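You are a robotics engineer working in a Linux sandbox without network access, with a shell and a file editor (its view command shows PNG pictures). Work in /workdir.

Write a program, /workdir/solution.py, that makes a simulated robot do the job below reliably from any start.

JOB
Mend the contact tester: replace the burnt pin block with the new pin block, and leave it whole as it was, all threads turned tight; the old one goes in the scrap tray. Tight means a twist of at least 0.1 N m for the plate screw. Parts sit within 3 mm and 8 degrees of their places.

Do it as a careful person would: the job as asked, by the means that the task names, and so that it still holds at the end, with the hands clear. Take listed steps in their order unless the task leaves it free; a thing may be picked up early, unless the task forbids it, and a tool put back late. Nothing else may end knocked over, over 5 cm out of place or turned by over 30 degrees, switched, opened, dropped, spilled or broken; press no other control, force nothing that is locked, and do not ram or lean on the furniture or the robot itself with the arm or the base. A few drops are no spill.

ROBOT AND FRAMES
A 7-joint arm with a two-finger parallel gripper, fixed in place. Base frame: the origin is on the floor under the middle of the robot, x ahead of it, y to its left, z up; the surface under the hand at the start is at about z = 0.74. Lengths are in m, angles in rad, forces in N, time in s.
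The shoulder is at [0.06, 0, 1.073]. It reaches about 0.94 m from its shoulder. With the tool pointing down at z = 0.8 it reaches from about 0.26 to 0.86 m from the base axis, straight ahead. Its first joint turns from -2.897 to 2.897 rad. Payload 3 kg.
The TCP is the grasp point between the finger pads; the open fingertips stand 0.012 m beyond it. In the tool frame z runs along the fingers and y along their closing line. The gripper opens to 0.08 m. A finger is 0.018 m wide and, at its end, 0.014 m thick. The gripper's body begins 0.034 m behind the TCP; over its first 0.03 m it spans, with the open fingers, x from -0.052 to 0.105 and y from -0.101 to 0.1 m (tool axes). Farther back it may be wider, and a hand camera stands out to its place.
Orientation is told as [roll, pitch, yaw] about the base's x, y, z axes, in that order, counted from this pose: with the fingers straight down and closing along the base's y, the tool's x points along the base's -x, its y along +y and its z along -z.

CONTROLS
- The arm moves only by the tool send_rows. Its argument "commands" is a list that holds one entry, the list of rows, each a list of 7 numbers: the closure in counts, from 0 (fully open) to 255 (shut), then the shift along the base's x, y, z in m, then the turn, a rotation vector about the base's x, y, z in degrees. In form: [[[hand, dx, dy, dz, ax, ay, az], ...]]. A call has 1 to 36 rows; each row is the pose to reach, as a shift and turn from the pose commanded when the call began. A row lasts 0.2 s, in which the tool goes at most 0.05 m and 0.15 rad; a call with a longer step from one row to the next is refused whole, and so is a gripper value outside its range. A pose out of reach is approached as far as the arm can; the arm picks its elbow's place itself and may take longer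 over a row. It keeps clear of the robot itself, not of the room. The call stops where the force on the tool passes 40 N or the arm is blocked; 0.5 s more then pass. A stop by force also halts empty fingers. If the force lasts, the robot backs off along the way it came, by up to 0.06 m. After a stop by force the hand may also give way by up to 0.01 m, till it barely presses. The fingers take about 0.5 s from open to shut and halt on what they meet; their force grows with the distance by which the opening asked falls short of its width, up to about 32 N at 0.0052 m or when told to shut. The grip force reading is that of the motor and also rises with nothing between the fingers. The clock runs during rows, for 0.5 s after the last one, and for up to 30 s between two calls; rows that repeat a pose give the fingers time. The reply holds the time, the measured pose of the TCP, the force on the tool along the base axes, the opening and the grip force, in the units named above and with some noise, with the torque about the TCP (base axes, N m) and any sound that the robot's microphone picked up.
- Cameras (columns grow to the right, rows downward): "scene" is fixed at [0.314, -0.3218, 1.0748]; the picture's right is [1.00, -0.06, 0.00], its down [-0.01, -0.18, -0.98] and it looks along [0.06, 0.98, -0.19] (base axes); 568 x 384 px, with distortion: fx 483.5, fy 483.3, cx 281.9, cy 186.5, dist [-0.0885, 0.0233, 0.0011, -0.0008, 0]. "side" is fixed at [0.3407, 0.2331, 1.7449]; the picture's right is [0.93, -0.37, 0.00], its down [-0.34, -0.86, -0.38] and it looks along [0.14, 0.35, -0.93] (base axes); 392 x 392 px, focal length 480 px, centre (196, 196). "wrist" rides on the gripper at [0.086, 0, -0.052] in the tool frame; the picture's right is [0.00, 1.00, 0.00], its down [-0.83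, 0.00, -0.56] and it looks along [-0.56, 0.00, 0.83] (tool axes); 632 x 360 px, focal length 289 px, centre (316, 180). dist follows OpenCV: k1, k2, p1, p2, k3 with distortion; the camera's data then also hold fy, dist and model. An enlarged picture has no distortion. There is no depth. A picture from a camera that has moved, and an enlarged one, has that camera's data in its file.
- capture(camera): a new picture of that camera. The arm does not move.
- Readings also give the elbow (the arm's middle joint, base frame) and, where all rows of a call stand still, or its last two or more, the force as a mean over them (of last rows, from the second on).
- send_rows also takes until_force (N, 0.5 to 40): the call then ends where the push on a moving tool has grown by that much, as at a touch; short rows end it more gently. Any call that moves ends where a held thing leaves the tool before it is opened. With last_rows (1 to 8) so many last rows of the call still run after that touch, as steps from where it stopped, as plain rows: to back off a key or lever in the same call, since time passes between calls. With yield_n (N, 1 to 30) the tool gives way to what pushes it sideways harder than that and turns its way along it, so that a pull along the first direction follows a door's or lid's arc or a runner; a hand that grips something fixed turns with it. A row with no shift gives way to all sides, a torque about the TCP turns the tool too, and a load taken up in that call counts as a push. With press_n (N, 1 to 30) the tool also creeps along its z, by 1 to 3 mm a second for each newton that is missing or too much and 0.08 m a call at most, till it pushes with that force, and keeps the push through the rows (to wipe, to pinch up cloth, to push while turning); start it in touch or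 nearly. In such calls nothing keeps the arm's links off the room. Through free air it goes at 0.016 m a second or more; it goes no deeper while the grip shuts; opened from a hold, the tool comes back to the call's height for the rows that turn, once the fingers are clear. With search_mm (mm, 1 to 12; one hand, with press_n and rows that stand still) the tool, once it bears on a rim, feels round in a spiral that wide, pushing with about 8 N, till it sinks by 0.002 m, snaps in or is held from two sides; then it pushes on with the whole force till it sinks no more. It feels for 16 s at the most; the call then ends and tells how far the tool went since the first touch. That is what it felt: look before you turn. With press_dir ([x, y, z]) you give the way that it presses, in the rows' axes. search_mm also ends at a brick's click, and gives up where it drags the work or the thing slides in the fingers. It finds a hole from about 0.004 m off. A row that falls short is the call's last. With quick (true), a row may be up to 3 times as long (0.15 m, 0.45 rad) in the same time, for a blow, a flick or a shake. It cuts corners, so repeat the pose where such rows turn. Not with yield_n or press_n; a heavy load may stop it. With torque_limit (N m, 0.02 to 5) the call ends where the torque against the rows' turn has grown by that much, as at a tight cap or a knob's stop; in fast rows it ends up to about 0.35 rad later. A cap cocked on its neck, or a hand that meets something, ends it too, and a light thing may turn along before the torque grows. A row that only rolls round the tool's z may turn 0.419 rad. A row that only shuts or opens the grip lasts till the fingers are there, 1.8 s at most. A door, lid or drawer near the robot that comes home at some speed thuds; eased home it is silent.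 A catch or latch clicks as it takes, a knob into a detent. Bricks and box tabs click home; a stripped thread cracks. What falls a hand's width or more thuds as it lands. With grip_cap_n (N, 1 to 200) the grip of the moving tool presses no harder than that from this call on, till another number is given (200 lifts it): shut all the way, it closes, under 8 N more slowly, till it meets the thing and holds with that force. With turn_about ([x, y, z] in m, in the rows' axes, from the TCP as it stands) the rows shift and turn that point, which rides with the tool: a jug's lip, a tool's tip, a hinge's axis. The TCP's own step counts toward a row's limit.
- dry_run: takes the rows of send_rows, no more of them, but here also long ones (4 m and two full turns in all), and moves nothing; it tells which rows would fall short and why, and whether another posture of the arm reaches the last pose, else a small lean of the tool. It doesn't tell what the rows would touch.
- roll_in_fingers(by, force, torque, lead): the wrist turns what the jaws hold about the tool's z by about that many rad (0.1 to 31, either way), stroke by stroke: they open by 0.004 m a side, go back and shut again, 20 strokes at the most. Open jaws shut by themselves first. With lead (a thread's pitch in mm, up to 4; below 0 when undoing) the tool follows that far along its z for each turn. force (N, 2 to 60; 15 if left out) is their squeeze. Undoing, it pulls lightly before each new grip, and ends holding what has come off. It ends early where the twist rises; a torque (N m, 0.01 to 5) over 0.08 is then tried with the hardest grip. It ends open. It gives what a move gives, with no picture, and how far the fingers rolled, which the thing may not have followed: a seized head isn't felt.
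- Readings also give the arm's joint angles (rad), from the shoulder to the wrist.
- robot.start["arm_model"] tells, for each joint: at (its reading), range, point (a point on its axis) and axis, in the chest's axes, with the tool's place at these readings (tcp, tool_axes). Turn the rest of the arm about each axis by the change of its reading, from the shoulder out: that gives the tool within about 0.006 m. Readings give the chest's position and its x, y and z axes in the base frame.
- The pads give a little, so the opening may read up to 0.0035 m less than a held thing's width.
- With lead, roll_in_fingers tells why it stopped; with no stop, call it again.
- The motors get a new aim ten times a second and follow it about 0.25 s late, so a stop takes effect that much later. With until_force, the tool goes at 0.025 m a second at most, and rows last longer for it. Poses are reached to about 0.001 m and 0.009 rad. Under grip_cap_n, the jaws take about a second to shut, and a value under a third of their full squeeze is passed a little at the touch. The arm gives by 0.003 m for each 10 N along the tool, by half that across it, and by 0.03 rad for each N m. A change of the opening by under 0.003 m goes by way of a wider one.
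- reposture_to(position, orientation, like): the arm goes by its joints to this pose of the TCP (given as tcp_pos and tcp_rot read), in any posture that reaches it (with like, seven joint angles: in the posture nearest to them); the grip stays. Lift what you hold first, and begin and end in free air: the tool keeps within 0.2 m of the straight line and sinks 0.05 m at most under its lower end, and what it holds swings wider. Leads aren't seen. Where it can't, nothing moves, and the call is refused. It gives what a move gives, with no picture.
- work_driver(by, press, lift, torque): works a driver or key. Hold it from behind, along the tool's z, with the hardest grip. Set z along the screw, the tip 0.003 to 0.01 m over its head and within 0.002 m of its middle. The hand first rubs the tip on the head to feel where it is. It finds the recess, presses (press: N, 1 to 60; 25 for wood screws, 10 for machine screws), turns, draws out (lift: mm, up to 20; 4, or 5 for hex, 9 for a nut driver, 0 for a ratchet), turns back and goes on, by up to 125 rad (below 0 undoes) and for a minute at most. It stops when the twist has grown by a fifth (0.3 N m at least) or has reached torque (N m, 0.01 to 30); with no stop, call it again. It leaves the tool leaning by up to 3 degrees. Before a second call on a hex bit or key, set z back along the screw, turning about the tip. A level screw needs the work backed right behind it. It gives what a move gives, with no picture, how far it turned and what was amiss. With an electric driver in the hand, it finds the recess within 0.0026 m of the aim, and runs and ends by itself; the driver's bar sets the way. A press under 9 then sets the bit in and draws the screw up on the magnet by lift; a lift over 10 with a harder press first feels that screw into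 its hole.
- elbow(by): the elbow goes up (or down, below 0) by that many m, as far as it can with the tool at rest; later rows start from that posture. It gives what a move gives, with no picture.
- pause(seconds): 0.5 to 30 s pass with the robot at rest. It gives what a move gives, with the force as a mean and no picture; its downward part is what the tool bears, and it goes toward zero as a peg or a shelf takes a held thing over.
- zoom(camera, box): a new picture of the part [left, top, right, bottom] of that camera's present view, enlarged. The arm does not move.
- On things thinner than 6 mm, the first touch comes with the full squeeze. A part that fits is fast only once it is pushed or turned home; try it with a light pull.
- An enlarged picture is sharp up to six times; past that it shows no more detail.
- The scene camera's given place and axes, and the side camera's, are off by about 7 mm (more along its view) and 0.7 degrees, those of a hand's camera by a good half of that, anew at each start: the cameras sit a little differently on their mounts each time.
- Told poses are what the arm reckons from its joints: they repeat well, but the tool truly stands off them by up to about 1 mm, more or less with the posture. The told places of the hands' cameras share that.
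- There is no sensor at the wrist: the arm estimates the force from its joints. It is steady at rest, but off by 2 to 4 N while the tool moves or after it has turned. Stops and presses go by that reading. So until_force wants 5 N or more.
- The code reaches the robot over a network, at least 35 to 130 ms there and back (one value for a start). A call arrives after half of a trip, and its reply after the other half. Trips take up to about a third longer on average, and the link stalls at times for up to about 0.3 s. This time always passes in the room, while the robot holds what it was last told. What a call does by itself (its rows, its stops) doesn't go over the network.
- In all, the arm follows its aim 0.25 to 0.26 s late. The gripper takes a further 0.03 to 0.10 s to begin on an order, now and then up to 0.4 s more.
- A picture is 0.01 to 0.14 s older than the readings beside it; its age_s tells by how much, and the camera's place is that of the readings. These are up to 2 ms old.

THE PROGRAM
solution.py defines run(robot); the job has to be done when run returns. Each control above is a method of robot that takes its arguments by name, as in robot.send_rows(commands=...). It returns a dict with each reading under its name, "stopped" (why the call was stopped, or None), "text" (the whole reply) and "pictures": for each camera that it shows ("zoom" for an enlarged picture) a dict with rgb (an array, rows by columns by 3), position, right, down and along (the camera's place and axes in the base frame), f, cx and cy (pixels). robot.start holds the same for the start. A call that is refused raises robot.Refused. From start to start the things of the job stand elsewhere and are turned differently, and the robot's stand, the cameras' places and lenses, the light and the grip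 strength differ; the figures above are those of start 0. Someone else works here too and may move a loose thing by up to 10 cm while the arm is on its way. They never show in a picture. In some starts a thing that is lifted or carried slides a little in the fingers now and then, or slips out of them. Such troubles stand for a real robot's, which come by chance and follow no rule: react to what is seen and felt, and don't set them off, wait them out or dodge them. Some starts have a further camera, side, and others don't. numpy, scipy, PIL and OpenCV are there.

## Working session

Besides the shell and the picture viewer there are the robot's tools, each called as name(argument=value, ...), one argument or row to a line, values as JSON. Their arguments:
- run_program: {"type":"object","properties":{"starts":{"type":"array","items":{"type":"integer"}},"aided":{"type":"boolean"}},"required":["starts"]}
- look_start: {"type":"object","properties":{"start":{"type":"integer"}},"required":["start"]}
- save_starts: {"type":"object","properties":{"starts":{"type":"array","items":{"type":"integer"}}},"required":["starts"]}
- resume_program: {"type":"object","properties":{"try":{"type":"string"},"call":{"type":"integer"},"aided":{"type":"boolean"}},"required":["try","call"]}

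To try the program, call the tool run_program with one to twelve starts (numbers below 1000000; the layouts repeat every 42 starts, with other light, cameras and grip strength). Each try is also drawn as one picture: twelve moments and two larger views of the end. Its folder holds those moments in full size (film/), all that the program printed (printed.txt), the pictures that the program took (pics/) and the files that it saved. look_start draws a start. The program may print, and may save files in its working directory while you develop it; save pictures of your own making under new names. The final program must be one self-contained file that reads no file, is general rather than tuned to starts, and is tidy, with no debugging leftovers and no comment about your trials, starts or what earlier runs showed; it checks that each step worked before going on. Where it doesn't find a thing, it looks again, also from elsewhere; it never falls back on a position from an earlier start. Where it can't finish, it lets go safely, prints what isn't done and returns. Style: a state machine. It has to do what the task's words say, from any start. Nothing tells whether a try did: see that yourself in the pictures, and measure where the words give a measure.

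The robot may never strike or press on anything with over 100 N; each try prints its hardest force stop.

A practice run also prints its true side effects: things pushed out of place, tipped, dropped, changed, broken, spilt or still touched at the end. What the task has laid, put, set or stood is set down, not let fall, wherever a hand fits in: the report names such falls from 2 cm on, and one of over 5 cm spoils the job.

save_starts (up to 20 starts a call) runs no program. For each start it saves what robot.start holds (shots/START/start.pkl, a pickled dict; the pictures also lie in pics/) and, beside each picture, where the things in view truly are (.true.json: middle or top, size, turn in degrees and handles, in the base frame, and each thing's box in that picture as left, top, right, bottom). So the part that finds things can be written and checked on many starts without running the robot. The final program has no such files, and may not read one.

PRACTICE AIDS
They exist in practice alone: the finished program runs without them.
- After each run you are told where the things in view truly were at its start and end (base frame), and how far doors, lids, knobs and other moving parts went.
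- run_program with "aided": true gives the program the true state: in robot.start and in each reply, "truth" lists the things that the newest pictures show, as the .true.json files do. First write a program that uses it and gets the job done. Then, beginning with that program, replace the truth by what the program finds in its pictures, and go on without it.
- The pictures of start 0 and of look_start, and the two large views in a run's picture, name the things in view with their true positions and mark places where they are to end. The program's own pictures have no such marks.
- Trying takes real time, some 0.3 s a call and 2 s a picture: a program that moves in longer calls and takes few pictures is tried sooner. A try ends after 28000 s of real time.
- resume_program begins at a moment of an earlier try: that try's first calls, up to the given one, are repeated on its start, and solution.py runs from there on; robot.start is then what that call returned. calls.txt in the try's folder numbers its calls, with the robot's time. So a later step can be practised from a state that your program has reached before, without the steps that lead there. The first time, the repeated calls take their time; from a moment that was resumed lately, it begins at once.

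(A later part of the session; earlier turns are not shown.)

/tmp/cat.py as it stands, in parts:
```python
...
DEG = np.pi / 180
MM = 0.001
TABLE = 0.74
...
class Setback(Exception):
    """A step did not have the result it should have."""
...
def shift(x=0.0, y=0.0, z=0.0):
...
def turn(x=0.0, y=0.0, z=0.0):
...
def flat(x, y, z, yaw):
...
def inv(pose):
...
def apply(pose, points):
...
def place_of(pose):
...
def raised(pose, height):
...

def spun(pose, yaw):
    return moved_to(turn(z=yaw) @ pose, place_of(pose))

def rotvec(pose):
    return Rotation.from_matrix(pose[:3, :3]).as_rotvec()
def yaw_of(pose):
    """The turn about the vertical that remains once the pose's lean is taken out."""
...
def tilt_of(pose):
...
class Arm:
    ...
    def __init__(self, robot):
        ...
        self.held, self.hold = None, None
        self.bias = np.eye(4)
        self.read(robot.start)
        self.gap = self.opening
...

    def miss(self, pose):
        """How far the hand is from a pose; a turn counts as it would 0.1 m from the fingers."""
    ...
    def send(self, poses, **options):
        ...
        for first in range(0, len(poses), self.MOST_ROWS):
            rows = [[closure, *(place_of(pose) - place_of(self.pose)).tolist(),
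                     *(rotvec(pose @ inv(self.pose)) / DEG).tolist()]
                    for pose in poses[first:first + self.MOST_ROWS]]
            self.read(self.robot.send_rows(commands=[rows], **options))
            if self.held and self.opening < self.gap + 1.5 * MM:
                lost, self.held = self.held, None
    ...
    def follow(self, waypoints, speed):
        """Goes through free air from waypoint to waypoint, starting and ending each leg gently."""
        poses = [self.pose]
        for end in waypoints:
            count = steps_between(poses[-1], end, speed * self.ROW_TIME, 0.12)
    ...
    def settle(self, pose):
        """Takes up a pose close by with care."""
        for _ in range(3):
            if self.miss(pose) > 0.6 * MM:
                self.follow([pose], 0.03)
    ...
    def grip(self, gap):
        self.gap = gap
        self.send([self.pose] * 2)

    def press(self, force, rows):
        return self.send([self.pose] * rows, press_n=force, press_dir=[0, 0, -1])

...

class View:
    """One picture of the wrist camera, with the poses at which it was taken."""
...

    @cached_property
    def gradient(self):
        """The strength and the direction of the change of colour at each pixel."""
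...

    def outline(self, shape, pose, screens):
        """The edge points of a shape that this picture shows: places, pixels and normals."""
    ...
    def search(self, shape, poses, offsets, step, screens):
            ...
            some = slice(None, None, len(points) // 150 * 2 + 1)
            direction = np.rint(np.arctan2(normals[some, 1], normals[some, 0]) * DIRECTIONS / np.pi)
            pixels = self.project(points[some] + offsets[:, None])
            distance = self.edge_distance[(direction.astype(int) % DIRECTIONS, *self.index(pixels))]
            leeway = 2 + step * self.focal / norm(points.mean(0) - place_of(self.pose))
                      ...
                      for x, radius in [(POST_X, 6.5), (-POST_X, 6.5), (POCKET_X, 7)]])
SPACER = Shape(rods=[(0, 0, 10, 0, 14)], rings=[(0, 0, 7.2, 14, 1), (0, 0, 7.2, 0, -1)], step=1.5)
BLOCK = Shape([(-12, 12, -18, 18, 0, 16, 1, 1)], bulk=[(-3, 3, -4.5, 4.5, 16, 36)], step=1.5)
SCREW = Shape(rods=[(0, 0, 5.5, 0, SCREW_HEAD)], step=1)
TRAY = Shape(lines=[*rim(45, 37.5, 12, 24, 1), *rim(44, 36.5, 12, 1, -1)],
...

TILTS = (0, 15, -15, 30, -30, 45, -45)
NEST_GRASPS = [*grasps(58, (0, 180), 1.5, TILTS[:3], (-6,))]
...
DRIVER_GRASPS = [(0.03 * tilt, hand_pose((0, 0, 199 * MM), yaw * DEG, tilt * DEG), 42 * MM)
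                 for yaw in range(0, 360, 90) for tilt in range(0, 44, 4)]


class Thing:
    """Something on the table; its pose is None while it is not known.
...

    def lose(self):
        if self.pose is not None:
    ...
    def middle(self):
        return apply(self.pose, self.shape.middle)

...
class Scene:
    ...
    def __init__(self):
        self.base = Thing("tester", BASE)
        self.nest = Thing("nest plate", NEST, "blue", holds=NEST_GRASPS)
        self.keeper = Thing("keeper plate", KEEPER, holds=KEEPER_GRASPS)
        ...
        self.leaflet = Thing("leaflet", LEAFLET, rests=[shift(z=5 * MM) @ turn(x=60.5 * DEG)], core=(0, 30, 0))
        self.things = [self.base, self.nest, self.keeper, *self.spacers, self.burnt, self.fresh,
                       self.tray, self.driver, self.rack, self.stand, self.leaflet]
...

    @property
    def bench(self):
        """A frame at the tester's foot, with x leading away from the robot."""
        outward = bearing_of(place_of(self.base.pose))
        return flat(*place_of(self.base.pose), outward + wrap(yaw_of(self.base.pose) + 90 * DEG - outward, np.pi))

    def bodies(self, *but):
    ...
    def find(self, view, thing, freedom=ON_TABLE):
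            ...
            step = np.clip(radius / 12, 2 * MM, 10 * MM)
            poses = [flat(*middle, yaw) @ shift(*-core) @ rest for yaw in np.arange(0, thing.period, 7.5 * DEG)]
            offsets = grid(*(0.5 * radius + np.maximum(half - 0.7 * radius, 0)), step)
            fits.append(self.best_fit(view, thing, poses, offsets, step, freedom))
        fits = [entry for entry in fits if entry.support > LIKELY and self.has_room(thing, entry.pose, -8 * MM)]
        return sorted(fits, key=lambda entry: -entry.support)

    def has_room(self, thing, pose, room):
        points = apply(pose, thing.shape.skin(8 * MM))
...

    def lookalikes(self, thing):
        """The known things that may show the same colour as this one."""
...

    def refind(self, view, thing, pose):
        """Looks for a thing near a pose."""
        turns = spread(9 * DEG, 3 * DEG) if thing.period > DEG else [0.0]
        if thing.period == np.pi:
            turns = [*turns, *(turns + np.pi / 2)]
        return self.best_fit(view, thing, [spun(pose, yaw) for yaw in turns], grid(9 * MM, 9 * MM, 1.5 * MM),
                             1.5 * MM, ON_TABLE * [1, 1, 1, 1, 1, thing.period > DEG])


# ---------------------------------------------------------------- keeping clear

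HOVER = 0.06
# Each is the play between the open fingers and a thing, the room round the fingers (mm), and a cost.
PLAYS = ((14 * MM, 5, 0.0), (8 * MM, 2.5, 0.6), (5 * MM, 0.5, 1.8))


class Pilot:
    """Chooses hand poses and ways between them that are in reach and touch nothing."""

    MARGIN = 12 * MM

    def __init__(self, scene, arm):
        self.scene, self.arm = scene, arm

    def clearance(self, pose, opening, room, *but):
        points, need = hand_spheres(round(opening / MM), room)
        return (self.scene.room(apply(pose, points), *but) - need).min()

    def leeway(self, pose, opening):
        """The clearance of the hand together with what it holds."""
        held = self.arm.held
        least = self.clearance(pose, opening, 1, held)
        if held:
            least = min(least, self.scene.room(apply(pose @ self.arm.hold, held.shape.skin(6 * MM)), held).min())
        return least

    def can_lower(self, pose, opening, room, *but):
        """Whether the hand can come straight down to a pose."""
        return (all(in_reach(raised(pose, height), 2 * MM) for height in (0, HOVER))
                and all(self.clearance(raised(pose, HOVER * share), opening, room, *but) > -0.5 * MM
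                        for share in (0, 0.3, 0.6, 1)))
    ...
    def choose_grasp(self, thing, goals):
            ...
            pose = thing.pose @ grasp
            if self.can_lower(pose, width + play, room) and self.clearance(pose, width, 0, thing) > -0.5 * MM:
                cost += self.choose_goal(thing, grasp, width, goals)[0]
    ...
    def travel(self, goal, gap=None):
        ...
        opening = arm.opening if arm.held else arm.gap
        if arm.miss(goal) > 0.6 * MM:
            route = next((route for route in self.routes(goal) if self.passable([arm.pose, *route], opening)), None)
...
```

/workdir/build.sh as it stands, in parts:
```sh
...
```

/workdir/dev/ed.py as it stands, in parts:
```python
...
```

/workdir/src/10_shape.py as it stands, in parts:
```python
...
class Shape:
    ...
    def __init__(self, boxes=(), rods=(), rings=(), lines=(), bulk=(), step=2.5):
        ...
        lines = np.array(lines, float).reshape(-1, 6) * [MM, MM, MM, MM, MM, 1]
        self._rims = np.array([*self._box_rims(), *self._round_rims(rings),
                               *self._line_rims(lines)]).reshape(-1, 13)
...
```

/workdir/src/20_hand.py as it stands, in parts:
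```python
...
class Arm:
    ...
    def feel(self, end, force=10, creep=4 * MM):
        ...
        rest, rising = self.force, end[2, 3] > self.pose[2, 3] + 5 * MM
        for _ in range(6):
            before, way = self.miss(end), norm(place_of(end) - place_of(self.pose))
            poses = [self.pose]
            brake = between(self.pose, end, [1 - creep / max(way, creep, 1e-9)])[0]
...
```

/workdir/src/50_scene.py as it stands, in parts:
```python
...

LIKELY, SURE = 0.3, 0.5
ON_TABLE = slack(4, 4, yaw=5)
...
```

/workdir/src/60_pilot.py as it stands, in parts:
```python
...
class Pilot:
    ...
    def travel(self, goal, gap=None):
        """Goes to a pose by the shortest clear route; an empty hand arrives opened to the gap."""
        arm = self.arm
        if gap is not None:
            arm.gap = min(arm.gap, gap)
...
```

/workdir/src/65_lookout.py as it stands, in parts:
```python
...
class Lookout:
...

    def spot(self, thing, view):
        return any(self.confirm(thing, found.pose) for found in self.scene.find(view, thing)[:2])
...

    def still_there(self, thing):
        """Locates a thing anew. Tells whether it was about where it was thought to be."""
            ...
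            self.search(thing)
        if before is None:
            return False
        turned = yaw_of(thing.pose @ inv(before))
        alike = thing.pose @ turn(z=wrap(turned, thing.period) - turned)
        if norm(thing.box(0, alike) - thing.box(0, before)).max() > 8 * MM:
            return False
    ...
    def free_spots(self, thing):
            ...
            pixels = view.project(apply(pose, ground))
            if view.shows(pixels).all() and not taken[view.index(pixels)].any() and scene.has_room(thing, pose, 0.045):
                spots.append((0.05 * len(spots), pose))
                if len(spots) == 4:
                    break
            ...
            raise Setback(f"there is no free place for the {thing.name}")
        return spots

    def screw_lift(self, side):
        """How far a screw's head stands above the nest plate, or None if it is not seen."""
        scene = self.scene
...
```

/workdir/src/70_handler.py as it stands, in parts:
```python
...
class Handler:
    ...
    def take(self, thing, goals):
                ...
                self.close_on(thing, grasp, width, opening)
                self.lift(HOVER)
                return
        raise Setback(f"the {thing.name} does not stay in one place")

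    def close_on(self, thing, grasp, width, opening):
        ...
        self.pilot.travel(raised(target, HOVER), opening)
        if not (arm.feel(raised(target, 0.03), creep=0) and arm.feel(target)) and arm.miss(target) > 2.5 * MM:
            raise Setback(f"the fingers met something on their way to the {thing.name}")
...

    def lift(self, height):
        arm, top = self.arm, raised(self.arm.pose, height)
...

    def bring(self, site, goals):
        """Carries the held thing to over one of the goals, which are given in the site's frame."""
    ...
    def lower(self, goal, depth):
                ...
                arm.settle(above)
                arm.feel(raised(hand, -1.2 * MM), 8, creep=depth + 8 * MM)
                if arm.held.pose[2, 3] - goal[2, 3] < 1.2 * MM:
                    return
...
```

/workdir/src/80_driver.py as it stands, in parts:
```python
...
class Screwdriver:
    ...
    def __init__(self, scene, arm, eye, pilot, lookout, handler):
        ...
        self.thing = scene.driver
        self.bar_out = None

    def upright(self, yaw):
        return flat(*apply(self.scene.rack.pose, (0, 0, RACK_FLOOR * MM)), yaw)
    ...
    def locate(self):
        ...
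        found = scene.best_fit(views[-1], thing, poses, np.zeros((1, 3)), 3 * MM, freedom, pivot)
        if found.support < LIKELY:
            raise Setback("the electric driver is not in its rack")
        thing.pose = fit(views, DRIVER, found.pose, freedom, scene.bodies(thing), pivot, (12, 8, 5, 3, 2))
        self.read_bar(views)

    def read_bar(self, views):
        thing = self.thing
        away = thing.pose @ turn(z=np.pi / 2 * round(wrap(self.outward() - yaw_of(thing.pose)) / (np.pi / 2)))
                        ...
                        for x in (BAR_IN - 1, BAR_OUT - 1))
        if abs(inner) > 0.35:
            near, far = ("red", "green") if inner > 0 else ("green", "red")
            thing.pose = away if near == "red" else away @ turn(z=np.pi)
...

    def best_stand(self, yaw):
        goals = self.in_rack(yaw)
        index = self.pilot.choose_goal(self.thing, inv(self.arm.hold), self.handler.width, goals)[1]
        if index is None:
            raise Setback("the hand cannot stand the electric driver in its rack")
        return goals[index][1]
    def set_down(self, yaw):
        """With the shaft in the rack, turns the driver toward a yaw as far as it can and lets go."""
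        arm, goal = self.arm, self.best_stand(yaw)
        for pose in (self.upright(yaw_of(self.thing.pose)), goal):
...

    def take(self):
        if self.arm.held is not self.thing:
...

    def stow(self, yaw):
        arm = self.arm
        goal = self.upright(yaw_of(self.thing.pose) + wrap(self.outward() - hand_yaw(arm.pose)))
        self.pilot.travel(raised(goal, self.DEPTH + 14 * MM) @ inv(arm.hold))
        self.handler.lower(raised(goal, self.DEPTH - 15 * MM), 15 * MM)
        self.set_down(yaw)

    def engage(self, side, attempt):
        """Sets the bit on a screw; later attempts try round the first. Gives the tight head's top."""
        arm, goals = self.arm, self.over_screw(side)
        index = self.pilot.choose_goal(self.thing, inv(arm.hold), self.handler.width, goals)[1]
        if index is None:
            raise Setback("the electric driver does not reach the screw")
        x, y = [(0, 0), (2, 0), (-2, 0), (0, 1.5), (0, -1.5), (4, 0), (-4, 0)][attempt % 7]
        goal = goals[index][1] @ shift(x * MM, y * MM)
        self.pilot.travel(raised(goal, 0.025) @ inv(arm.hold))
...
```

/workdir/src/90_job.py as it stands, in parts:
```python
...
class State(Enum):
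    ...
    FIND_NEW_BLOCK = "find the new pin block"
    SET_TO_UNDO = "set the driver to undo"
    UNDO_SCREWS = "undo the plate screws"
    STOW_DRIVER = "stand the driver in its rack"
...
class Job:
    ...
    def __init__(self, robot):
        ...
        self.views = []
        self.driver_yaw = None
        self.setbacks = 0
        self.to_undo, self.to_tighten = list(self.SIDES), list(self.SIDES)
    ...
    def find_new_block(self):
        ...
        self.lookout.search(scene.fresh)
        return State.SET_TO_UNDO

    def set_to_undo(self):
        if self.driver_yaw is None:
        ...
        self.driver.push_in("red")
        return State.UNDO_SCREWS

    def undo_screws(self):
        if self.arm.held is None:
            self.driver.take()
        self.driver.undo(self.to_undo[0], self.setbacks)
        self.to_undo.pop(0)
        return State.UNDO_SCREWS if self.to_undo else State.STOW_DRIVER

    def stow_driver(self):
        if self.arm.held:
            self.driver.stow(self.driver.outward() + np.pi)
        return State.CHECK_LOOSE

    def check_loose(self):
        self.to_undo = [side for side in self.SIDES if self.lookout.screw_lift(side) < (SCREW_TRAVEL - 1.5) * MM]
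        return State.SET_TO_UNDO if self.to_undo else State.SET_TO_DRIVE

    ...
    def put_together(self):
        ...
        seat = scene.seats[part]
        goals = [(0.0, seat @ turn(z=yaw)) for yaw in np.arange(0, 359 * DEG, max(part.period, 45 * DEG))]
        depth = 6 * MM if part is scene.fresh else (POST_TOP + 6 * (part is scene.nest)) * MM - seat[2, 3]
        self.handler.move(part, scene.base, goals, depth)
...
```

View /workdir/pics/a.png

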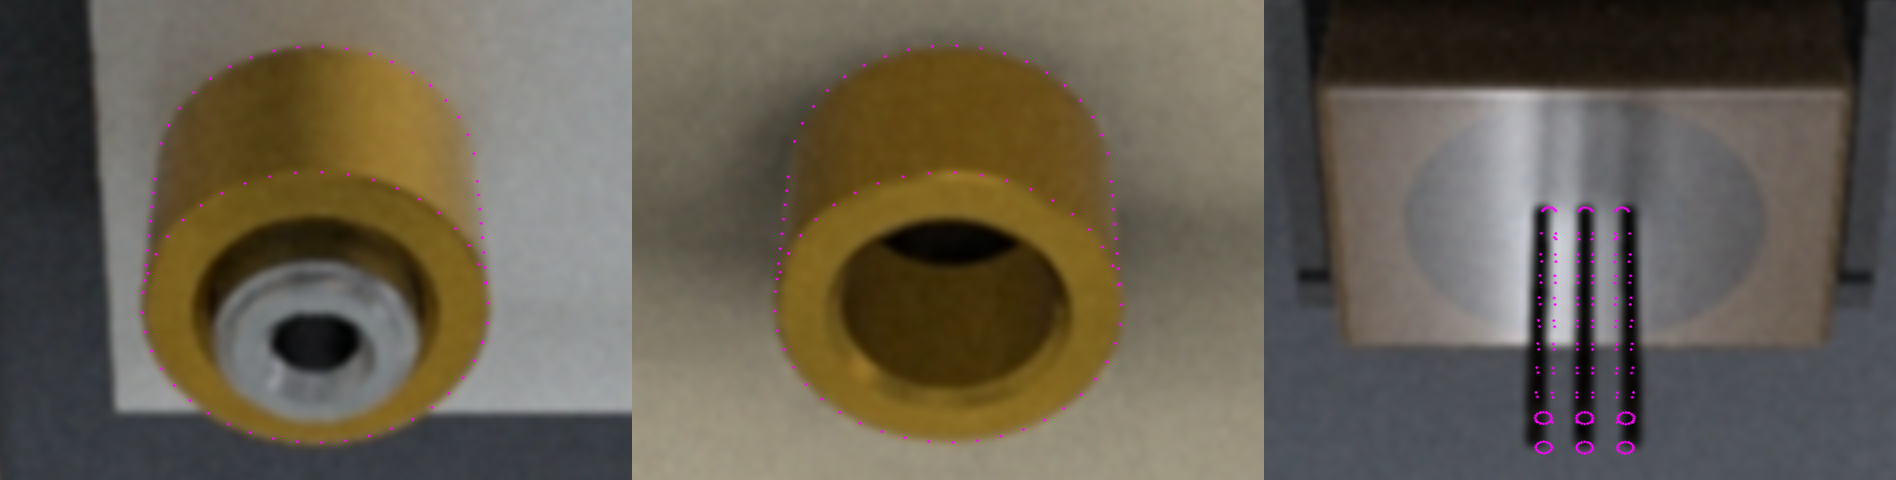

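```bash
cd /workdir/dev && python - <<'E'
from ed import *
sub('40',("SPACER = Shape(rods=[(0, 0, 10, 0, 14)], rings=[(0, 0, 7.2, 14, 1), (0, 0, 7.2, 0, -1)], step=1.5)","SPACER = Shape(rods=[(0, 0, 10.35, 0.3, 14)], rings=[(0, 0, 7.2, 14, 1), (0, 0, 7.2, 0.3, -1)], step=1.5)"),
 ("SCREW = Shape(rods=[(0, 0, 5.5, 0, SCREW_HEAD)], step=1)","PINS = Shape([(-2, 2, -3.3, 3.3, 17, 35.5)], step=1.5)\nSCREW = Shape(rods=[(0, 0, 5.5, 0, 2.6)], step=1)"),
 ("TILTS = (0, 15, -15, 30, -30, 45, -45)","TILTS = (0, 15, -15, 30, -30, 45, -45, 60, -60, 90, -90, 120, -120)"),
 ("for tilt in range(0, 44, 4)]","for tilt in (*range(0, 44, 4), 48, 56, 64)]"))
cut('40','class Thing:','    def lose','''UPRIGHT, ON_SIDE, ON_END, OVERTURNED = np.eye(4), turn(y=90 * DEG), turn(x=90 * DEG), turn(x=np.pi)


class Thing:
    """Something on the table; its pose is None while it is not known.

    It looks the same after a turn by its period, it can lie on the table in each of its rests,
    its colour is centred on its core, and its mark is a detail that tells its top from its foot.
    """

    def __init__(self, name, shape, colour=None, period=360, holds=(), rests=(UPRIGHT,), core=None, mark=None):
        self.name, self.shape, self.colour, self.mark = name, shape, colour, mark
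        self.period = period * DEG
        self.grasps = holds
        self.rests = [raised(rest, -apply(rest, shape.corners)[:, 2].min()) for rest in rests]
        self.core = shape.hulls[0].reshape(3, 2).mean(1) if core is None else np.array(core) * MM
        self.pose = None
        self.last_place = None

    def reversals(self, pose):
        """The poses in which the thing's body takes up the same room, turned over or end for end."""
        return [pose @ shift(*self.core) @ turn(*axis) @ shift(*-self.core) for axis in np.pi * np.eye(3)]

''')
sub('40',("        return apply(self.pose, self.shape.middle)","        return apply(self.pose, self.core)"))
cut('50','        self.nest = Thing','        self.things =','''        self.nest = Thing("nest plate", NEST, "blue", 360, NEST_GRASPS)
        self.keeper = Thing("keeper plate", KEEPER, None, 360, KEEPER_GRASPS)
        self.spacers = [Thing(f"{which} spacer", SPACER, "gold", 1, SPACER_GRASPS, (UPRIGHT, ON_END))
                        for which in ("first", "second")]
        self.burnt, self.fresh = (Thing(f"{which} pin block", BLOCK, None, 180, BLOCK_GRASPS,
                                        (UPRIGHT, ON_SIDE, ON_END), mark=PINS) for which in ("burnt", "new"))
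        self.tray = Thing("scrap tray", TRAY, "red", 180, core=(0, 0, 12))
        self.driver = Thing("electric driver", DRIVER, "red", 90, DRIVER_GRASPS, (ON_SIDE, UPRIGHT))
        self.rack = Thing("driver rack", RACK, "brown")
        self.stand = Thing("screw stand", STAND, period=180)
        self.leaflet = Thing("leaflet", LEAFLET, rests=[turn(x=60.5 * DEG)], core=(0, 30, 0))
''')
sub('50',("            poses = [flat(*middle, yaw) @ shift(*-core) @ rest for yaw in np.arange(0, thing.period, 7.5 * DEG)]",
"            yaws = np.arange(0, thing.period if tilt_of(rest) < DEG else 2 * np.pi, 7.5 * DEG)\n            poses = [flat(*middle, yaw) @ shift(*-core) @ rest for yaw in yaws]"),
 ("self.has_room(thing, entry.pose, -8 * MM)]","self.is_possible(thing, entry.pose)]"))
cut('50','    def has_room','    def lookalikes','''    def gaps(self, thing, pose):
        """How far from the other things each point of a thing would be."""
        points = apply(pose, thing.shape.skin(8 * MM))
        return np.min([np.ones(len(points)), *(shape.distance(apply(inv(at), points))
                                               for shape, at in self.bodies(thing))], axis=0)

    def is_possible(self, thing, pose):
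        lowest = apply(pose, thing.shape.skin(8 * MM))[:, 2].min()
        return (self.gaps(thing, pose) < -1.5 * MM).mean() < 0.1 and lowest > TABLE - 12 * MM

''')
cut('50','    def refind',None,'''    def refind(self, view, thing, pose):
        """Looks for a thing near a pose, at the same height and lean."""
        round_ = thing.period <= DEG and tilt_of(pose) < 10 * DEG
        poses = [swung(pose, apply(pose, thing.core), yaw) for yaw in spread(0 if round_ else 9 * DEG, 3 * DEG)]
        return self.best_fit(view, thing, poses, grid(9 * MM, 9 * MM, 1.5 * MM), 1.5 * MM,
                             slack(4, 4) if round_ else ON_TABLE)

    def joint_fit(self, views, thing, pose, reaches=(8, 6, 4, 3, 2)):
        """Fits a thing to several pictures at once, free to move every way."""
        screens = self.bodies(thing)
        pose = fit(views, thing.shape, pose, slack(3, 3, 3, 6, 6, 6), screens, shift(*apply(pose, thing.core)), reaches)
        return Fit(np.mean(sorted(view.support(thing.shape, pose, screens) for view in views)[-2:]), pose)

    def right_way_round(self, views, thing, pose):
        """Of the poses that look much alike, the one that the details bear out; upright if in doubt."""
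        def merit(other):
            screens = self.bodies(thing) + ([(thing.shape, other)] if thing.mark else [])
            support = np.mean([view.support(thing.mark or thing.shape, other, screens) for view in views])
            return support + self.is_possible(thing, other) + 0.1 * other[2, 2]

        return max([pose, *thing.reversals(pose)], key=merit)


class Hunt:
    """Looks for a fallen thing in any pose, by breeding guesses that match several pictures."""

    def __init__(self, scene, views, thing):
        self.scene, self.views, self.thing = scene, views, thing
        self.random = np.random.default_rng(0)
        self.rims = self.random.permutation(thing.shape.rims)[:110]
        self.inside = thing.core + self.random.uniform(-0.35, 0.35, (12, 3)) * np.diff(thing.shape.hulls[0])[::2]
        self.distances = [view.distance_to(view.edges & ~view.traced(scene.bodies(thing))) for view in views]
        self.tones = [view.coloured(thing.colour) & ~view.covered(scene.lookalikes(thing), 0)
                      for view in views] if thing.colour else None

    def score(self, turns, places, leeway):
        point, tangent, one, two, radius = np.split(self.rims, [3, 6, 9, 12], axis=1)
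        matrices, total = turns.as_matrix(), 0.0
        backs = matrices.transpose(0, 2, 1)
        points = (point + radius * unit(one + two) - self.thing.core) @ backs + places[:, None]
        ahead = points + MM * tangent @ backs
        for number, view in enumerate(self.views):
            sight = place_of(view.pose) - places
            local = (sight[:, None] @ matrices)[:, 0]
            pixels = view.project(points)
            along = view.project(ahead) - pixels
            faces = (local @ one.T > 0).astype(int) + (local @ two.T > 0)
            weight = (faces == 1) + 0.5 * (faces == 2) * (radius[:, 0] < 1.5 * MM)
            distance = self.distances[number][(direction_of(along[..., ::-1] * [-1, 1]), *view.index(pixels))]
            near = np.clip(1 - distance / (1.5 + leeway * view.focal / norm(sight))[:, None], 0, 1)
            total += (near * weight * view.shows(pixels)).sum(1) / (weight.sum(1) + 1)
            if self.tones:
                inside = (self.inside - self.thing.core) @ backs + places[:, None]
                total += 0.3 * self.tones[number][view.index(view.project(inside))].mean(1)
        return total

    def guesses(self, centre, span, count):
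        """Poses about a centre in which the thing would lie on something."""
        thing, random = self.thing, self.random
        places = [*centre[:2], TABLE] + random.uniform([-span, -span, 0], [span, span, 0.07 + thing.shape.radius],
                                                       (count, 3))
        room = self.scene.room(places, thing)
        places = places[(room > 0) & (room < 0.7 * thing.shape.radius)]
        rests = np.array(thing.rests)[random.integers(len(thing.rests), size=len(places)), :3, :3]
        turned = Rotation.from_rotvec(random.uniform(-np.pi, np.pi, places.shape) * [0, 0, 1])
        leaning = Rotation.from_rotvec(random.laplace(0, 10 * DEG, places.shape))
        return leaning * turned * Rotation.from_matrix(rests), places

    def run(self, centre, span):
        size = self.thing.shape.radius
        leeways = np.geomspace(3 * MM + size / 6, MM, 10)
        turns, places = self.guesses(centre, span, 60000)
        scores = np.concatenate([self.score(turns[some], places[some], leeways[0])
                                 for some in np.array_split(np.arange(len(places)), 10)])
        for leeway, count in zip(leeways, np.geomspace(1000, 25, len(leeways)).astype(int)):
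            brood = 6000 // count
            parents = np.repeat(np.argsort(-scores)[:count], brood)
            steps = self.random.normal(0, leeway / 2, (len(parents), 6)) * self.random.uniform(0, 1, (len(parents), 1))
            steps[::brood] = 0
            turns, places = Rotation.from_rotvec(2 * steps[:, 3:] / size) * turns[parents], places[parents] + steps[:, :3]
            scores = self.score(turns, places, leeway)
            best = scores.reshape(-1, brood).argmax(1) + np.arange(0, len(parents), brood)
            turns, places, scores = turns[best], places[best], scores[best]
        poses = [shift(*places[best]) @ turn(*turns[best].as_rotvec()) @ shift(*-self.thing.core)
                 for best in np.argsort(-scores)[:10]]
        fits = [self.scene.joint_fit(self.views, self.thing, pose) for pose in poses]
        return best_of(found for found in fits if self.scene.is_possible(self.thing, found.pose))


''')
s=open('../src/10_shape.py').read().replace('self._rims','self.rims'); open('../src/10_shape.py','w').write(s)
cut('00','def spun','def rotvec','''def swung(pose, about, yaw):
    return flat(*about, yaw) @ shift(*-about) @ pose


''')
cut('30','    @cached_property\n    def edge_distance','    def outline','''    def distance_to(self, edges):
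        """For each of several directions, how far each pixel is from an edge that runs that way."""
        maps = []
        for angle in np.arange(DIRECTIONS) * np.pi / DIRECTIONS:
            alike = edges & (np.abs(wrap(self.gradient[1] - angle, np.pi)) < 18 * DEG)
            maps.append(cv2.distanceTransform((~alike).astype(np.uint8), cv2.DIST_L2, 3))
        return np.array(maps)

    @cached_property
    def edge_distance(self):
        return self.distance_to(self.edges)

    def traced(self, bodies):
        """The pixels on the edges of the bodies, and on the fingers."""
        mask = self.covered([(self.fingers, self.tool)], MM).astype(np.uint8)
        for body in bodies:
            points, pixels, normals = self.outline(*body, [other for other in bodies if other is not body])
            strokes = normals[:, ::-1] * [-1, 1] * body[0].step * self.focal / norm(points - place_of(self.pose))[:, None]
            cv2.polylines(mask, np.rint(np.stack([pixels - strokes, pixels + strokes], 1)).astype(np.int32), False, 1, 3)
        return mask > 0

''')
sub('30',('''            direction = np.rint(np.arctan2(normals[some, 1], normals[some, 0]) * DIRECTIONS / np.pi)
''',''),("(direction.astype(int) % DIRECTIONS, *self.index(pixels))","(direction_of(normals[some]), *self.index(pixels))"),
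('class View:','''def direction_of(normals):
    return np.rint(np.arctan2(normals[..., 1], normals[..., 0]) * DIRECTIONS / np.pi).astype(int) % DIRECTIONS


class View:'''))
sub('20',('''        self.bias = np.eye(4)
''','''        self.bias = self.lag = np.eye(4)
'''),('''            rows = [[closure, *(place_of(pose) - place_of(self.pose)).tolist(),
                     *(rotvec(pose @ inv(self.pose)) / DEG).tolist()]
                    for pose in poses[first:first + self.MOST_ROWS]]
            self.read(self.robot.send_rows(commands=[rows], **options))
''','''            some, aim = poses[first:first + self.MOST_ROWS], self.aim
            rows = [[closure, *(place_of(pose) - place_of(aim)).tolist(), *(rotvec(pose @ inv(aim)) / DEG).tolist()]
                    for pose in some]
            self.read(self.robot.send_rows(commands=[rows], **options))
            arrived = not self.stopped and "press_n" not in options and self.miss(some[-1]) < 1.6 * MM
            self.lag = inv(self.pose) @ between(self.pose, some[-1], [0.75 * arrived])[0]
'''),('''    def miss(''','''    @property
    def aim(self):
        """The pose that the motors were last given; the hand lags a little behind it."""
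        return self.pose @ self.lag

    def miss('''),
("        poses = [self.pose]\n        for end in","        poses = [self.aim]\n        for end in"),("            poses = [self.pose]\n            brake","            poses = [self.aim]\n            brake"),
("self.send([self.pose] * 2)","self.send([self.aim] * 2)"),("self.send([self.pose] * rows","self.send([self.aim] * rows"),
("        for _ in range(3):\n            if self.miss(pose) > 0.6 * MM:","        for _ in range(2):\n            if self.miss(pose) > 1.3 * MM:"))
sub('60',("self.clearance(pose, width, 0, thing) > -0.5 * MM","self.clearance(pose, width + 4 * MM, 0, thing) > 0"),("arm.miss(goal) > 0.6 * MM","arm.miss(goal) > 2 * MM"))
E
cat > t9.py <<'E'
from lib import *
ims=[]
def go(run,ns,name,c=None):
    vs=[load(run,n)[0] for n in ns]; S=load(run,ns[-1])[1]; th=[t for t in S.things if t.name==name][0]
    P=th.pose; c=th.middle() if c is None else apply(S.base.pose,c); th.pose=None; t=time.time()
    f=Hunt(S,vs,th).run(c+[.02,-.03,0],.1)
    p=f.pose if f.pose is None else S.right_way_round(vs,th,f.pose)
    print(name,round(f.support,2),p is not None and six(inv(S.base.pose)@p),P is not None and six(inv(S.base.pose)@P),round(time.time()-t,1))
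    ims.append(paint(vs[0],[(th.shape,p)],mask=vs[0].edges&~vs[0].traced(S.bodies())))
go('017_start4',[48,49,50],'keeper plate',(0,0,.1))
go('017_start4',[49,50],'first spacer')
go('017_start4',[49,50],'new pin block')
go('016_start37',[24,25],'electric driver')
go('016_start37',[24,28],'nest plate')
go('016_start37',[44,45],'burnt pin block')
sheet(ims)
E
python t9.py
```

```text
keeper plate 0.92 [ 0.06 -2.1  70.43  8.39 -9.15 -1.08] False 8.4
first spacer 0.74 [ 144.73 -150.02    1.52   10.33  -15.85  -63.44] [ 140.44 -149.22   -0.34    0.      0.     -0.  ] 3.4
new pin block 0.9 [-20.   -75.99   2.87   9.99   0.07  38.03] [-19.41 -77.85  -0.34   0.     0.    37.21] 3.8
electric driver 0.87 [202.92  70.42   5.64   0.9   -0.27 -97.98] [201.44  70.73   6.32   0.13   0.18 -97.73] 7.2
nest plate 0.33 [ 0.23  5.04 77.9  -4.62 -0.08  3.32] [ 0.  0. 78.  0.  0.  0.] 6.9
burnt pin block 0.56 [ 45.24  -7.26  54.1  -51.6  -41.92  91.33] [23.64  0.1  39.98  0.    0.   -0.14] 3.9
```

View /workdir/pics/a.png

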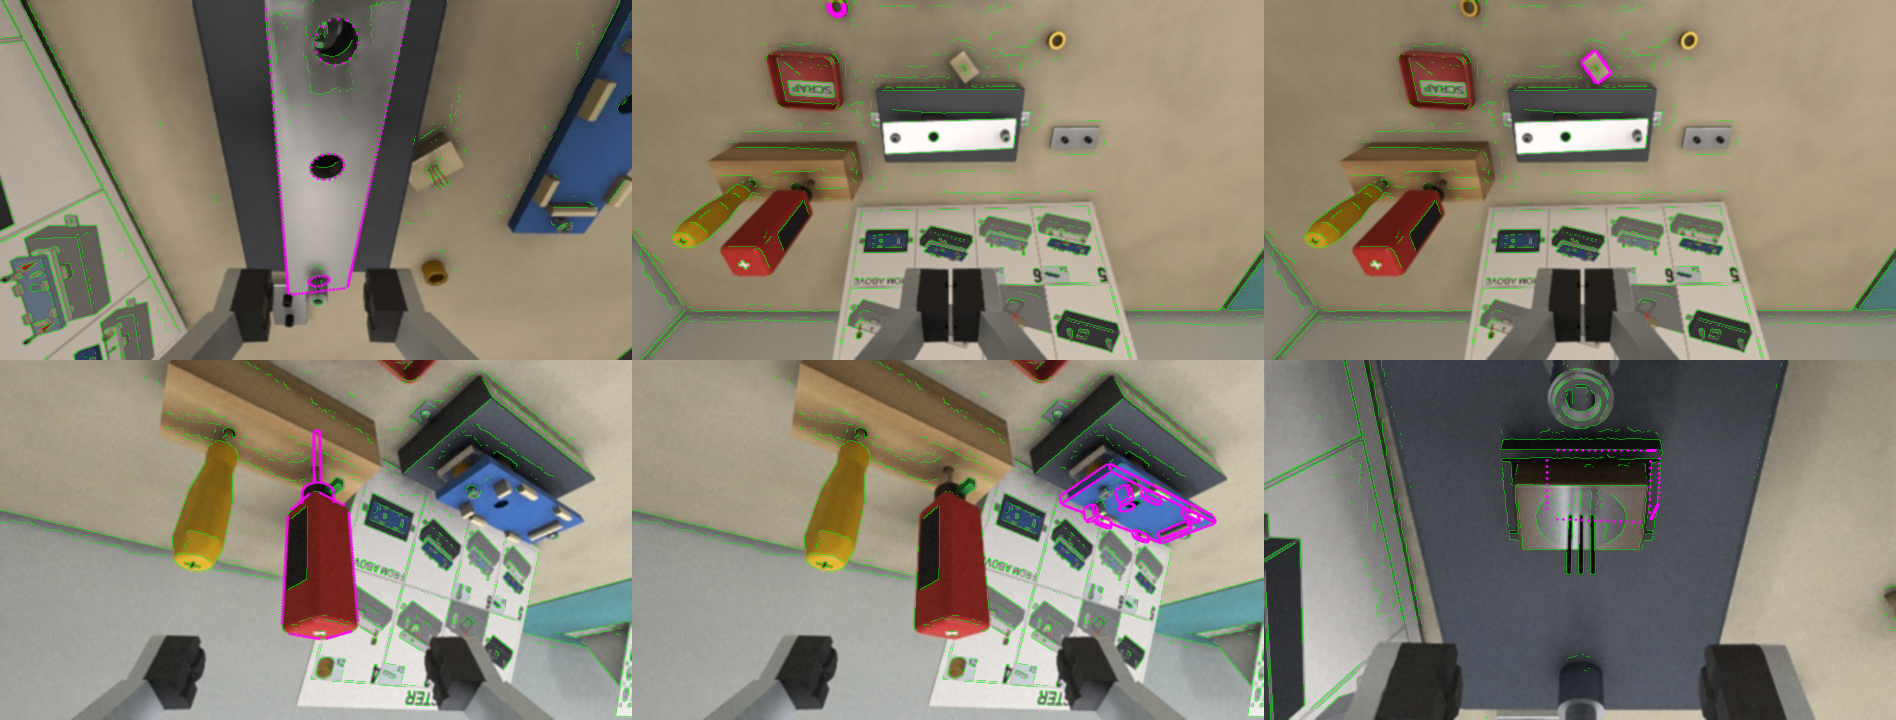

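```bash
cd /workdir/dev && python - <<'E'
from ed import *
cut('50','    def right_way_round','class Hunt','''    def right_way_round(self, views, thing, pose):
        """Of the poses that look much alike, the fit that the details bear out; upright if in doubt."""
        def merit(found):
            screens = [*self.bodies(thing), (thing.shape, found.pose)]
            detail = np.mean([view.support(thing.mark, found.pose, screens) for view in views]) if thing.mark else 0
            return found.support + detail + self.is_possible(thing, found.pose) + 0.08 * found.pose[2, 2]

        found = self.joint_fit(views, thing, pose, (16, 12, 8, 6, 4, 3, 2))
        return max([found, *(self.joint_fit(views, thing, other) for other in thing.reversals(found.pose))], key=merit)


''')
sub('50',("LIKELY, SURE = 0.3, 0.5","LIKELY, SURE = 0.3, 0.52"))
cut('65','    def spot','    def still_there','''    def views_round(self, place, span, distance):
        """Pictures of a place from three sides."""
        views = []
        for yaw in (-50 * DEG, 30 * DEG, 120 * DEG):
            self.face(place, yaw_of(self.scene.bench) + yaw, 32 * DEG, distance)
            views.append(self.eye.close(place + np.array(list(product((-span, span), repeat=3))) * [1, 1, 0.5]))
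        return views

    def measure(self, thing, pose):
        """Measures a loose part's pose in full, starting from a guess. Tells whether it is there."""
        size = thing.shape.radius
        views = self.views_round(apply(pose, thing.core), size + 10 * MM, 0.15 + size)
        support, pose = self.scene.right_way_round(views, thing, pose)
        if support < SURE or not self.scene.is_possible(thing, pose):
            return False
        thing.pose = pose @ turn(z=np.arctan2(-pose[2, 0], pose[2, 1])) if thing.period <= DEG else pose
        return True

    def hunt(self, thing):
        centre, span = np.array([*thing.last_place[:2], TABLE + 0.04]), 0.1 + thing.shape.radius / 2
        found = Hunt(self.scene, self.views_round(centre, span, 0.3), thing).run(centre, span)
        return found.support > LIKELY and self.measure(thing, found.pose)

    def spot(self, thing, view):
        for found in self.scene.find(view, thing)[:3]:
            if self.confirm(thing, found.pose) and (not thing.grasps or self.measure(thing, thing.pose)):
                return True
            thing.pose = None
        return False

    def search(self, thing):
        """Looks for a thing round its last place or from here, then from one place after another."""
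        thing.lose()
        near = self.hunt(thing) if thing.grasps and thing.last_place is not None else self.spot(thing, self.eye.wide())
        if not (near or any(self.spot(thing, self.overview(*place)) for place in OVERVIEWS)):
            raise Setback(f"the {thing.name} is not to be seen")

''')
sub('65',('''        if before is None:
            return False
        turned = yaw_of(thing.pose @ inv(before))
        alike = thing.pose @ turn(z=wrap(turned, thing.period) - turned)
''','''        if before is None:
            return False
        turned = yaw_of(inv(before) @ thing.pose)
        alike = thing.pose @ turn(z=wrap(turned, thing.period) - turned)
'''),('''and scene.has_room(thing, pose, 0.045):
                spots.append((0.05 * len(spots), pose))
''','''and scene.gaps(thing, pose).min() > 0.045:
                spots.append(pose)
'''),('''        return spots
''','''        yaws = np.arange(0, 2 * np.pi, np.pi if thing.shape.radius > 0.05 else np.pi / 4)
        return [(0.05 * rank + 3 * tilt_of(rest), spot @ turn(z=yaw) @ rest)
                for rest, (rank, spot), yaw in product(thing.rests, enumerate(spots), yaws)]
'''),('"""How far a screw\'s head stands above the nest plate, or None if it is not seen."""','"""How far a screw\'s head stands above the nest plate."""'))
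sub('70',('''                self.lift(HOVER)
                return
''','''                self.lift(HOVER, level=tilt_of(thing.pose) < 25 * DEG)
                return
'''),('''        if not (arm.feel(raised(target, 0.03), creep=0) and arm.feel(target)) and arm.miss(target) > 2.5 * MM:''','''        if not arm.feel(target) and arm.miss(target) > 2.5 * MM:'''),
('''                arm.feel(raised(hand, -1.2 * MM), 8, creep=depth + 8 * MM)
                if arm.held.pose[2, 3] - goal[2, 3] < 1.2 * MM:''','''                arm.feel(raised(hand, -1.5 * MM), 8, creep=depth + 8 * MM)
                if arm.held.pose[2, 3] - goal[2, 3] < (1.8 if depth else 3) * MM:'''))
cut('70','    def lift','    def bring','''    def lift(self, height, level=False):
        """Lifts the hand; on the way it can set the held thing level."""
        arm, top = self.arm, raised(self.arm.aim, height)
        if level:
            even = flat(*place_of(top @ arm.hold), yaw_of(arm.held.pose)) @ inv(arm.hold)
            top = even if in_reach(even) else top
        if not (arm.feel(between(arm.aim, top, [min(1, 3 * MM / height)])[0], 12) and arm.feel(top, 12, creep=0)):
            raise Setback("something holds the hand down")

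''')
sub('80',("        self.bar_out = None\n\n    def upright","        self.bar_out = self.first_yaw = None\n\n    def upright"),
('''        if found.support < LIKELY:
            raise''','''        if found.support < SURE:
            thing.lose()
            raise'''),
('''        self.read_bar(views)
''','''        self.read_bar(views)
        if self.first_yaw is None:
            self.first_yaw = yaw_of(thing.pose)
'''),
('''        if abs(inner) > 0.35:
''','''        if -0.35 < inner < 0.6:
            thing.pose = away @ turn(z=np.pi / 2)
        else:
'''),
('''        for _ in range(6):
            self.locate()
''','''        self.put_back(yaw)
        for _ in range(8):
            self.locate()
'''),
('''    def stow(self, yaw):
        arm = self.arm
        goal = self.upright(yaw_of(self.thing.pose) + wrap(self.outward() - hand_yaw(arm.pose)))
        self.pilot.travel(raised(goal, self.DEPTH + 14 * MM) @ inv(arm.hold))
        self.handler.lower(raised(goal, self.DEPTH - 15 * MM), 15 * MM)
        self.set_down(yaw)
''','''    def in_hole(self):
        tip = apply(inv(self.scene.rack.pose), place_of(self.thing.pose))
        return norm(tip[:2]) < 10 * MM and tip[2] < (RACK_TOP - 10) * MM and tilt_of(self.thing.pose) < 12 * DEG

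    def put_back(self, yaw):
        """Stands the driver in its rack, wherever it is now."""
        arm, thing = self.arm, self.thing
        if thing.pose is None:
            self.lookout.search(thing)
        if not self.in_hole():
            goals = [(0.0, raised(goal, 0.02)) for _, goal in self.in_rack(yaw)]
            if arm.held is not thing:
                self.handler.take(thing, goals)
            goal = self.choose(goals)
            self.pilot.travel(raised(goal, HOVER) @ inv(arm.hold))
            self.handler.lower(raised(goal, self.DEPTH - 0.035), 0.015)
        if arm.held is thing:
            self.set_down(yaw)
'''),
('''    def best_stand(self, yaw):
        goals = self.in_rack(yaw)
''','''    def choose(self, goals):
'''),("the hand cannot stand the electric driver in its rack","the hand cannot bring the electric driver to its place"),("self.best_stand(yaw)","self.choose(self.in_rack(yaw))"),
('''        arm, goals = self.arm, self.over_screw(side)
        index = self.pilot.choose_goal(self.thing, inv(arm.hold), self.handler.width, goals)[1]
        if index is None:
            raise Setback("the electric driver does not reach the screw")
''','''        arm = self.arm
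'''),("goal = goals[index][1] @ shift(x","goal = self.choose(self.over_screw(side)) @ shift(x"))
cut('80','    def take(self)','    def in_hole','''    def take(self, colour):
        """Takes the driver out of its rack, with that end of its bar pushed in."""
        if self.arm.held is not self.thing:
            self.push_in(colour)
            self.grip([(0.0, raised(self.thing.pose, 0.02))])
        if self.in_hole():
            start = raised(self.upright(yaw_of(self.thing.pose)), 6 * MM)
            if not self.arm.feel(start @ inv(self.arm.hold), 12):
                raise Setback("the electric driver catches in its rack")
            self.handler.lift(self.DEPTH + 8 * MM)

''')
sub('90',('    SET_TO_UNDO = "set the driver to undo"\n',''),("State.SET_TO_UNDO\n\n    def set_to_undo","State.UNDO_SCREWS\n\n    def set_to_undo"),("State.SET_TO_UNDO if","State.UNDO_SCREWS if"),
('''        if self.arm.held is None:
            self.driver.take()
''','''        self.driver.take("red")
'''),('''        if self.arm.held:
            self.driver.stow(self.driver.outward() + np.pi)
''','''        self.driver.put_back(self.driver.outward() + np.pi)
'''),('''        if self.arm.held is None:
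            self.driver.push_in("green")
            self.driver.take()
''','''        self.driver.take("green")
'''),('''        if self.arm.held:
            self.driver.stow(self.driver_yaw)
        self.driver.turn_to(self.driver_yaw)
''','''        self.driver.turn_to(self.driver.first_yaw)
'''),("        self.driver_yaw = None\n",""),
('''        goals = [(0.0, seat @ turn(z=yaw)) for yaw in np.arange(0, 359 * DEG, max(part.period, 45 * DEG))]
''','''        ways_up = [seat, part.reversals(seat)[0]] if part in scene.spacers else [seat]
        goals = [(0.0, way @ turn(z=yaw)) for way in ways_up
                 for yaw in np.arange(0, 359 * DEG, max(part.period, 45 * DEG))]
'''))
cut('90','    def set_to_undo','    def undo_screws','')
E
cat >> wrap.py <<'E'
_trace(Hunt, 'run', lambda s, r: ('HUNT %.2f' % r.support, _p(r.pose)))
_trace(Scene, 'right_way_round', lambda s, r: ('%.2f' % r.support, _p(r.pose)))
E
cd ..; ./build.sh; cat > L <<'E'
#!/bin/bash
# L 017_4 [pattern] : event lines of a run's log
grep -E '^ *[0-9.]+ [A-Z]' /workdir/runs/${1/_/_start}/log.txt | grep -v PIC | grep -E "${2:-.}" | sed -E 's/ +/ /g; s/np.float64//g; s/ cpu0.*//' | cut -c1-150
E
cat > M <<'E'
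#!/bin/bash
# M 017_4 t0 t1 : all lines in a time range
awk -v a=$2 -v b=$3 '$1>=a && $1<=b' /workdir/runs/${1/_/_start}/log.txt | grep -E "${4:-.}" | sed -E 's/ +/ /g; s/np.float64//g; s/ cpu0.*//; s/stopped in row ([0-9]+): the force on the tool changed.*/TOUCH\1/; s/until_force/uf/' | cut -c1-150
E
chmod +x L M
```

```text
built
```

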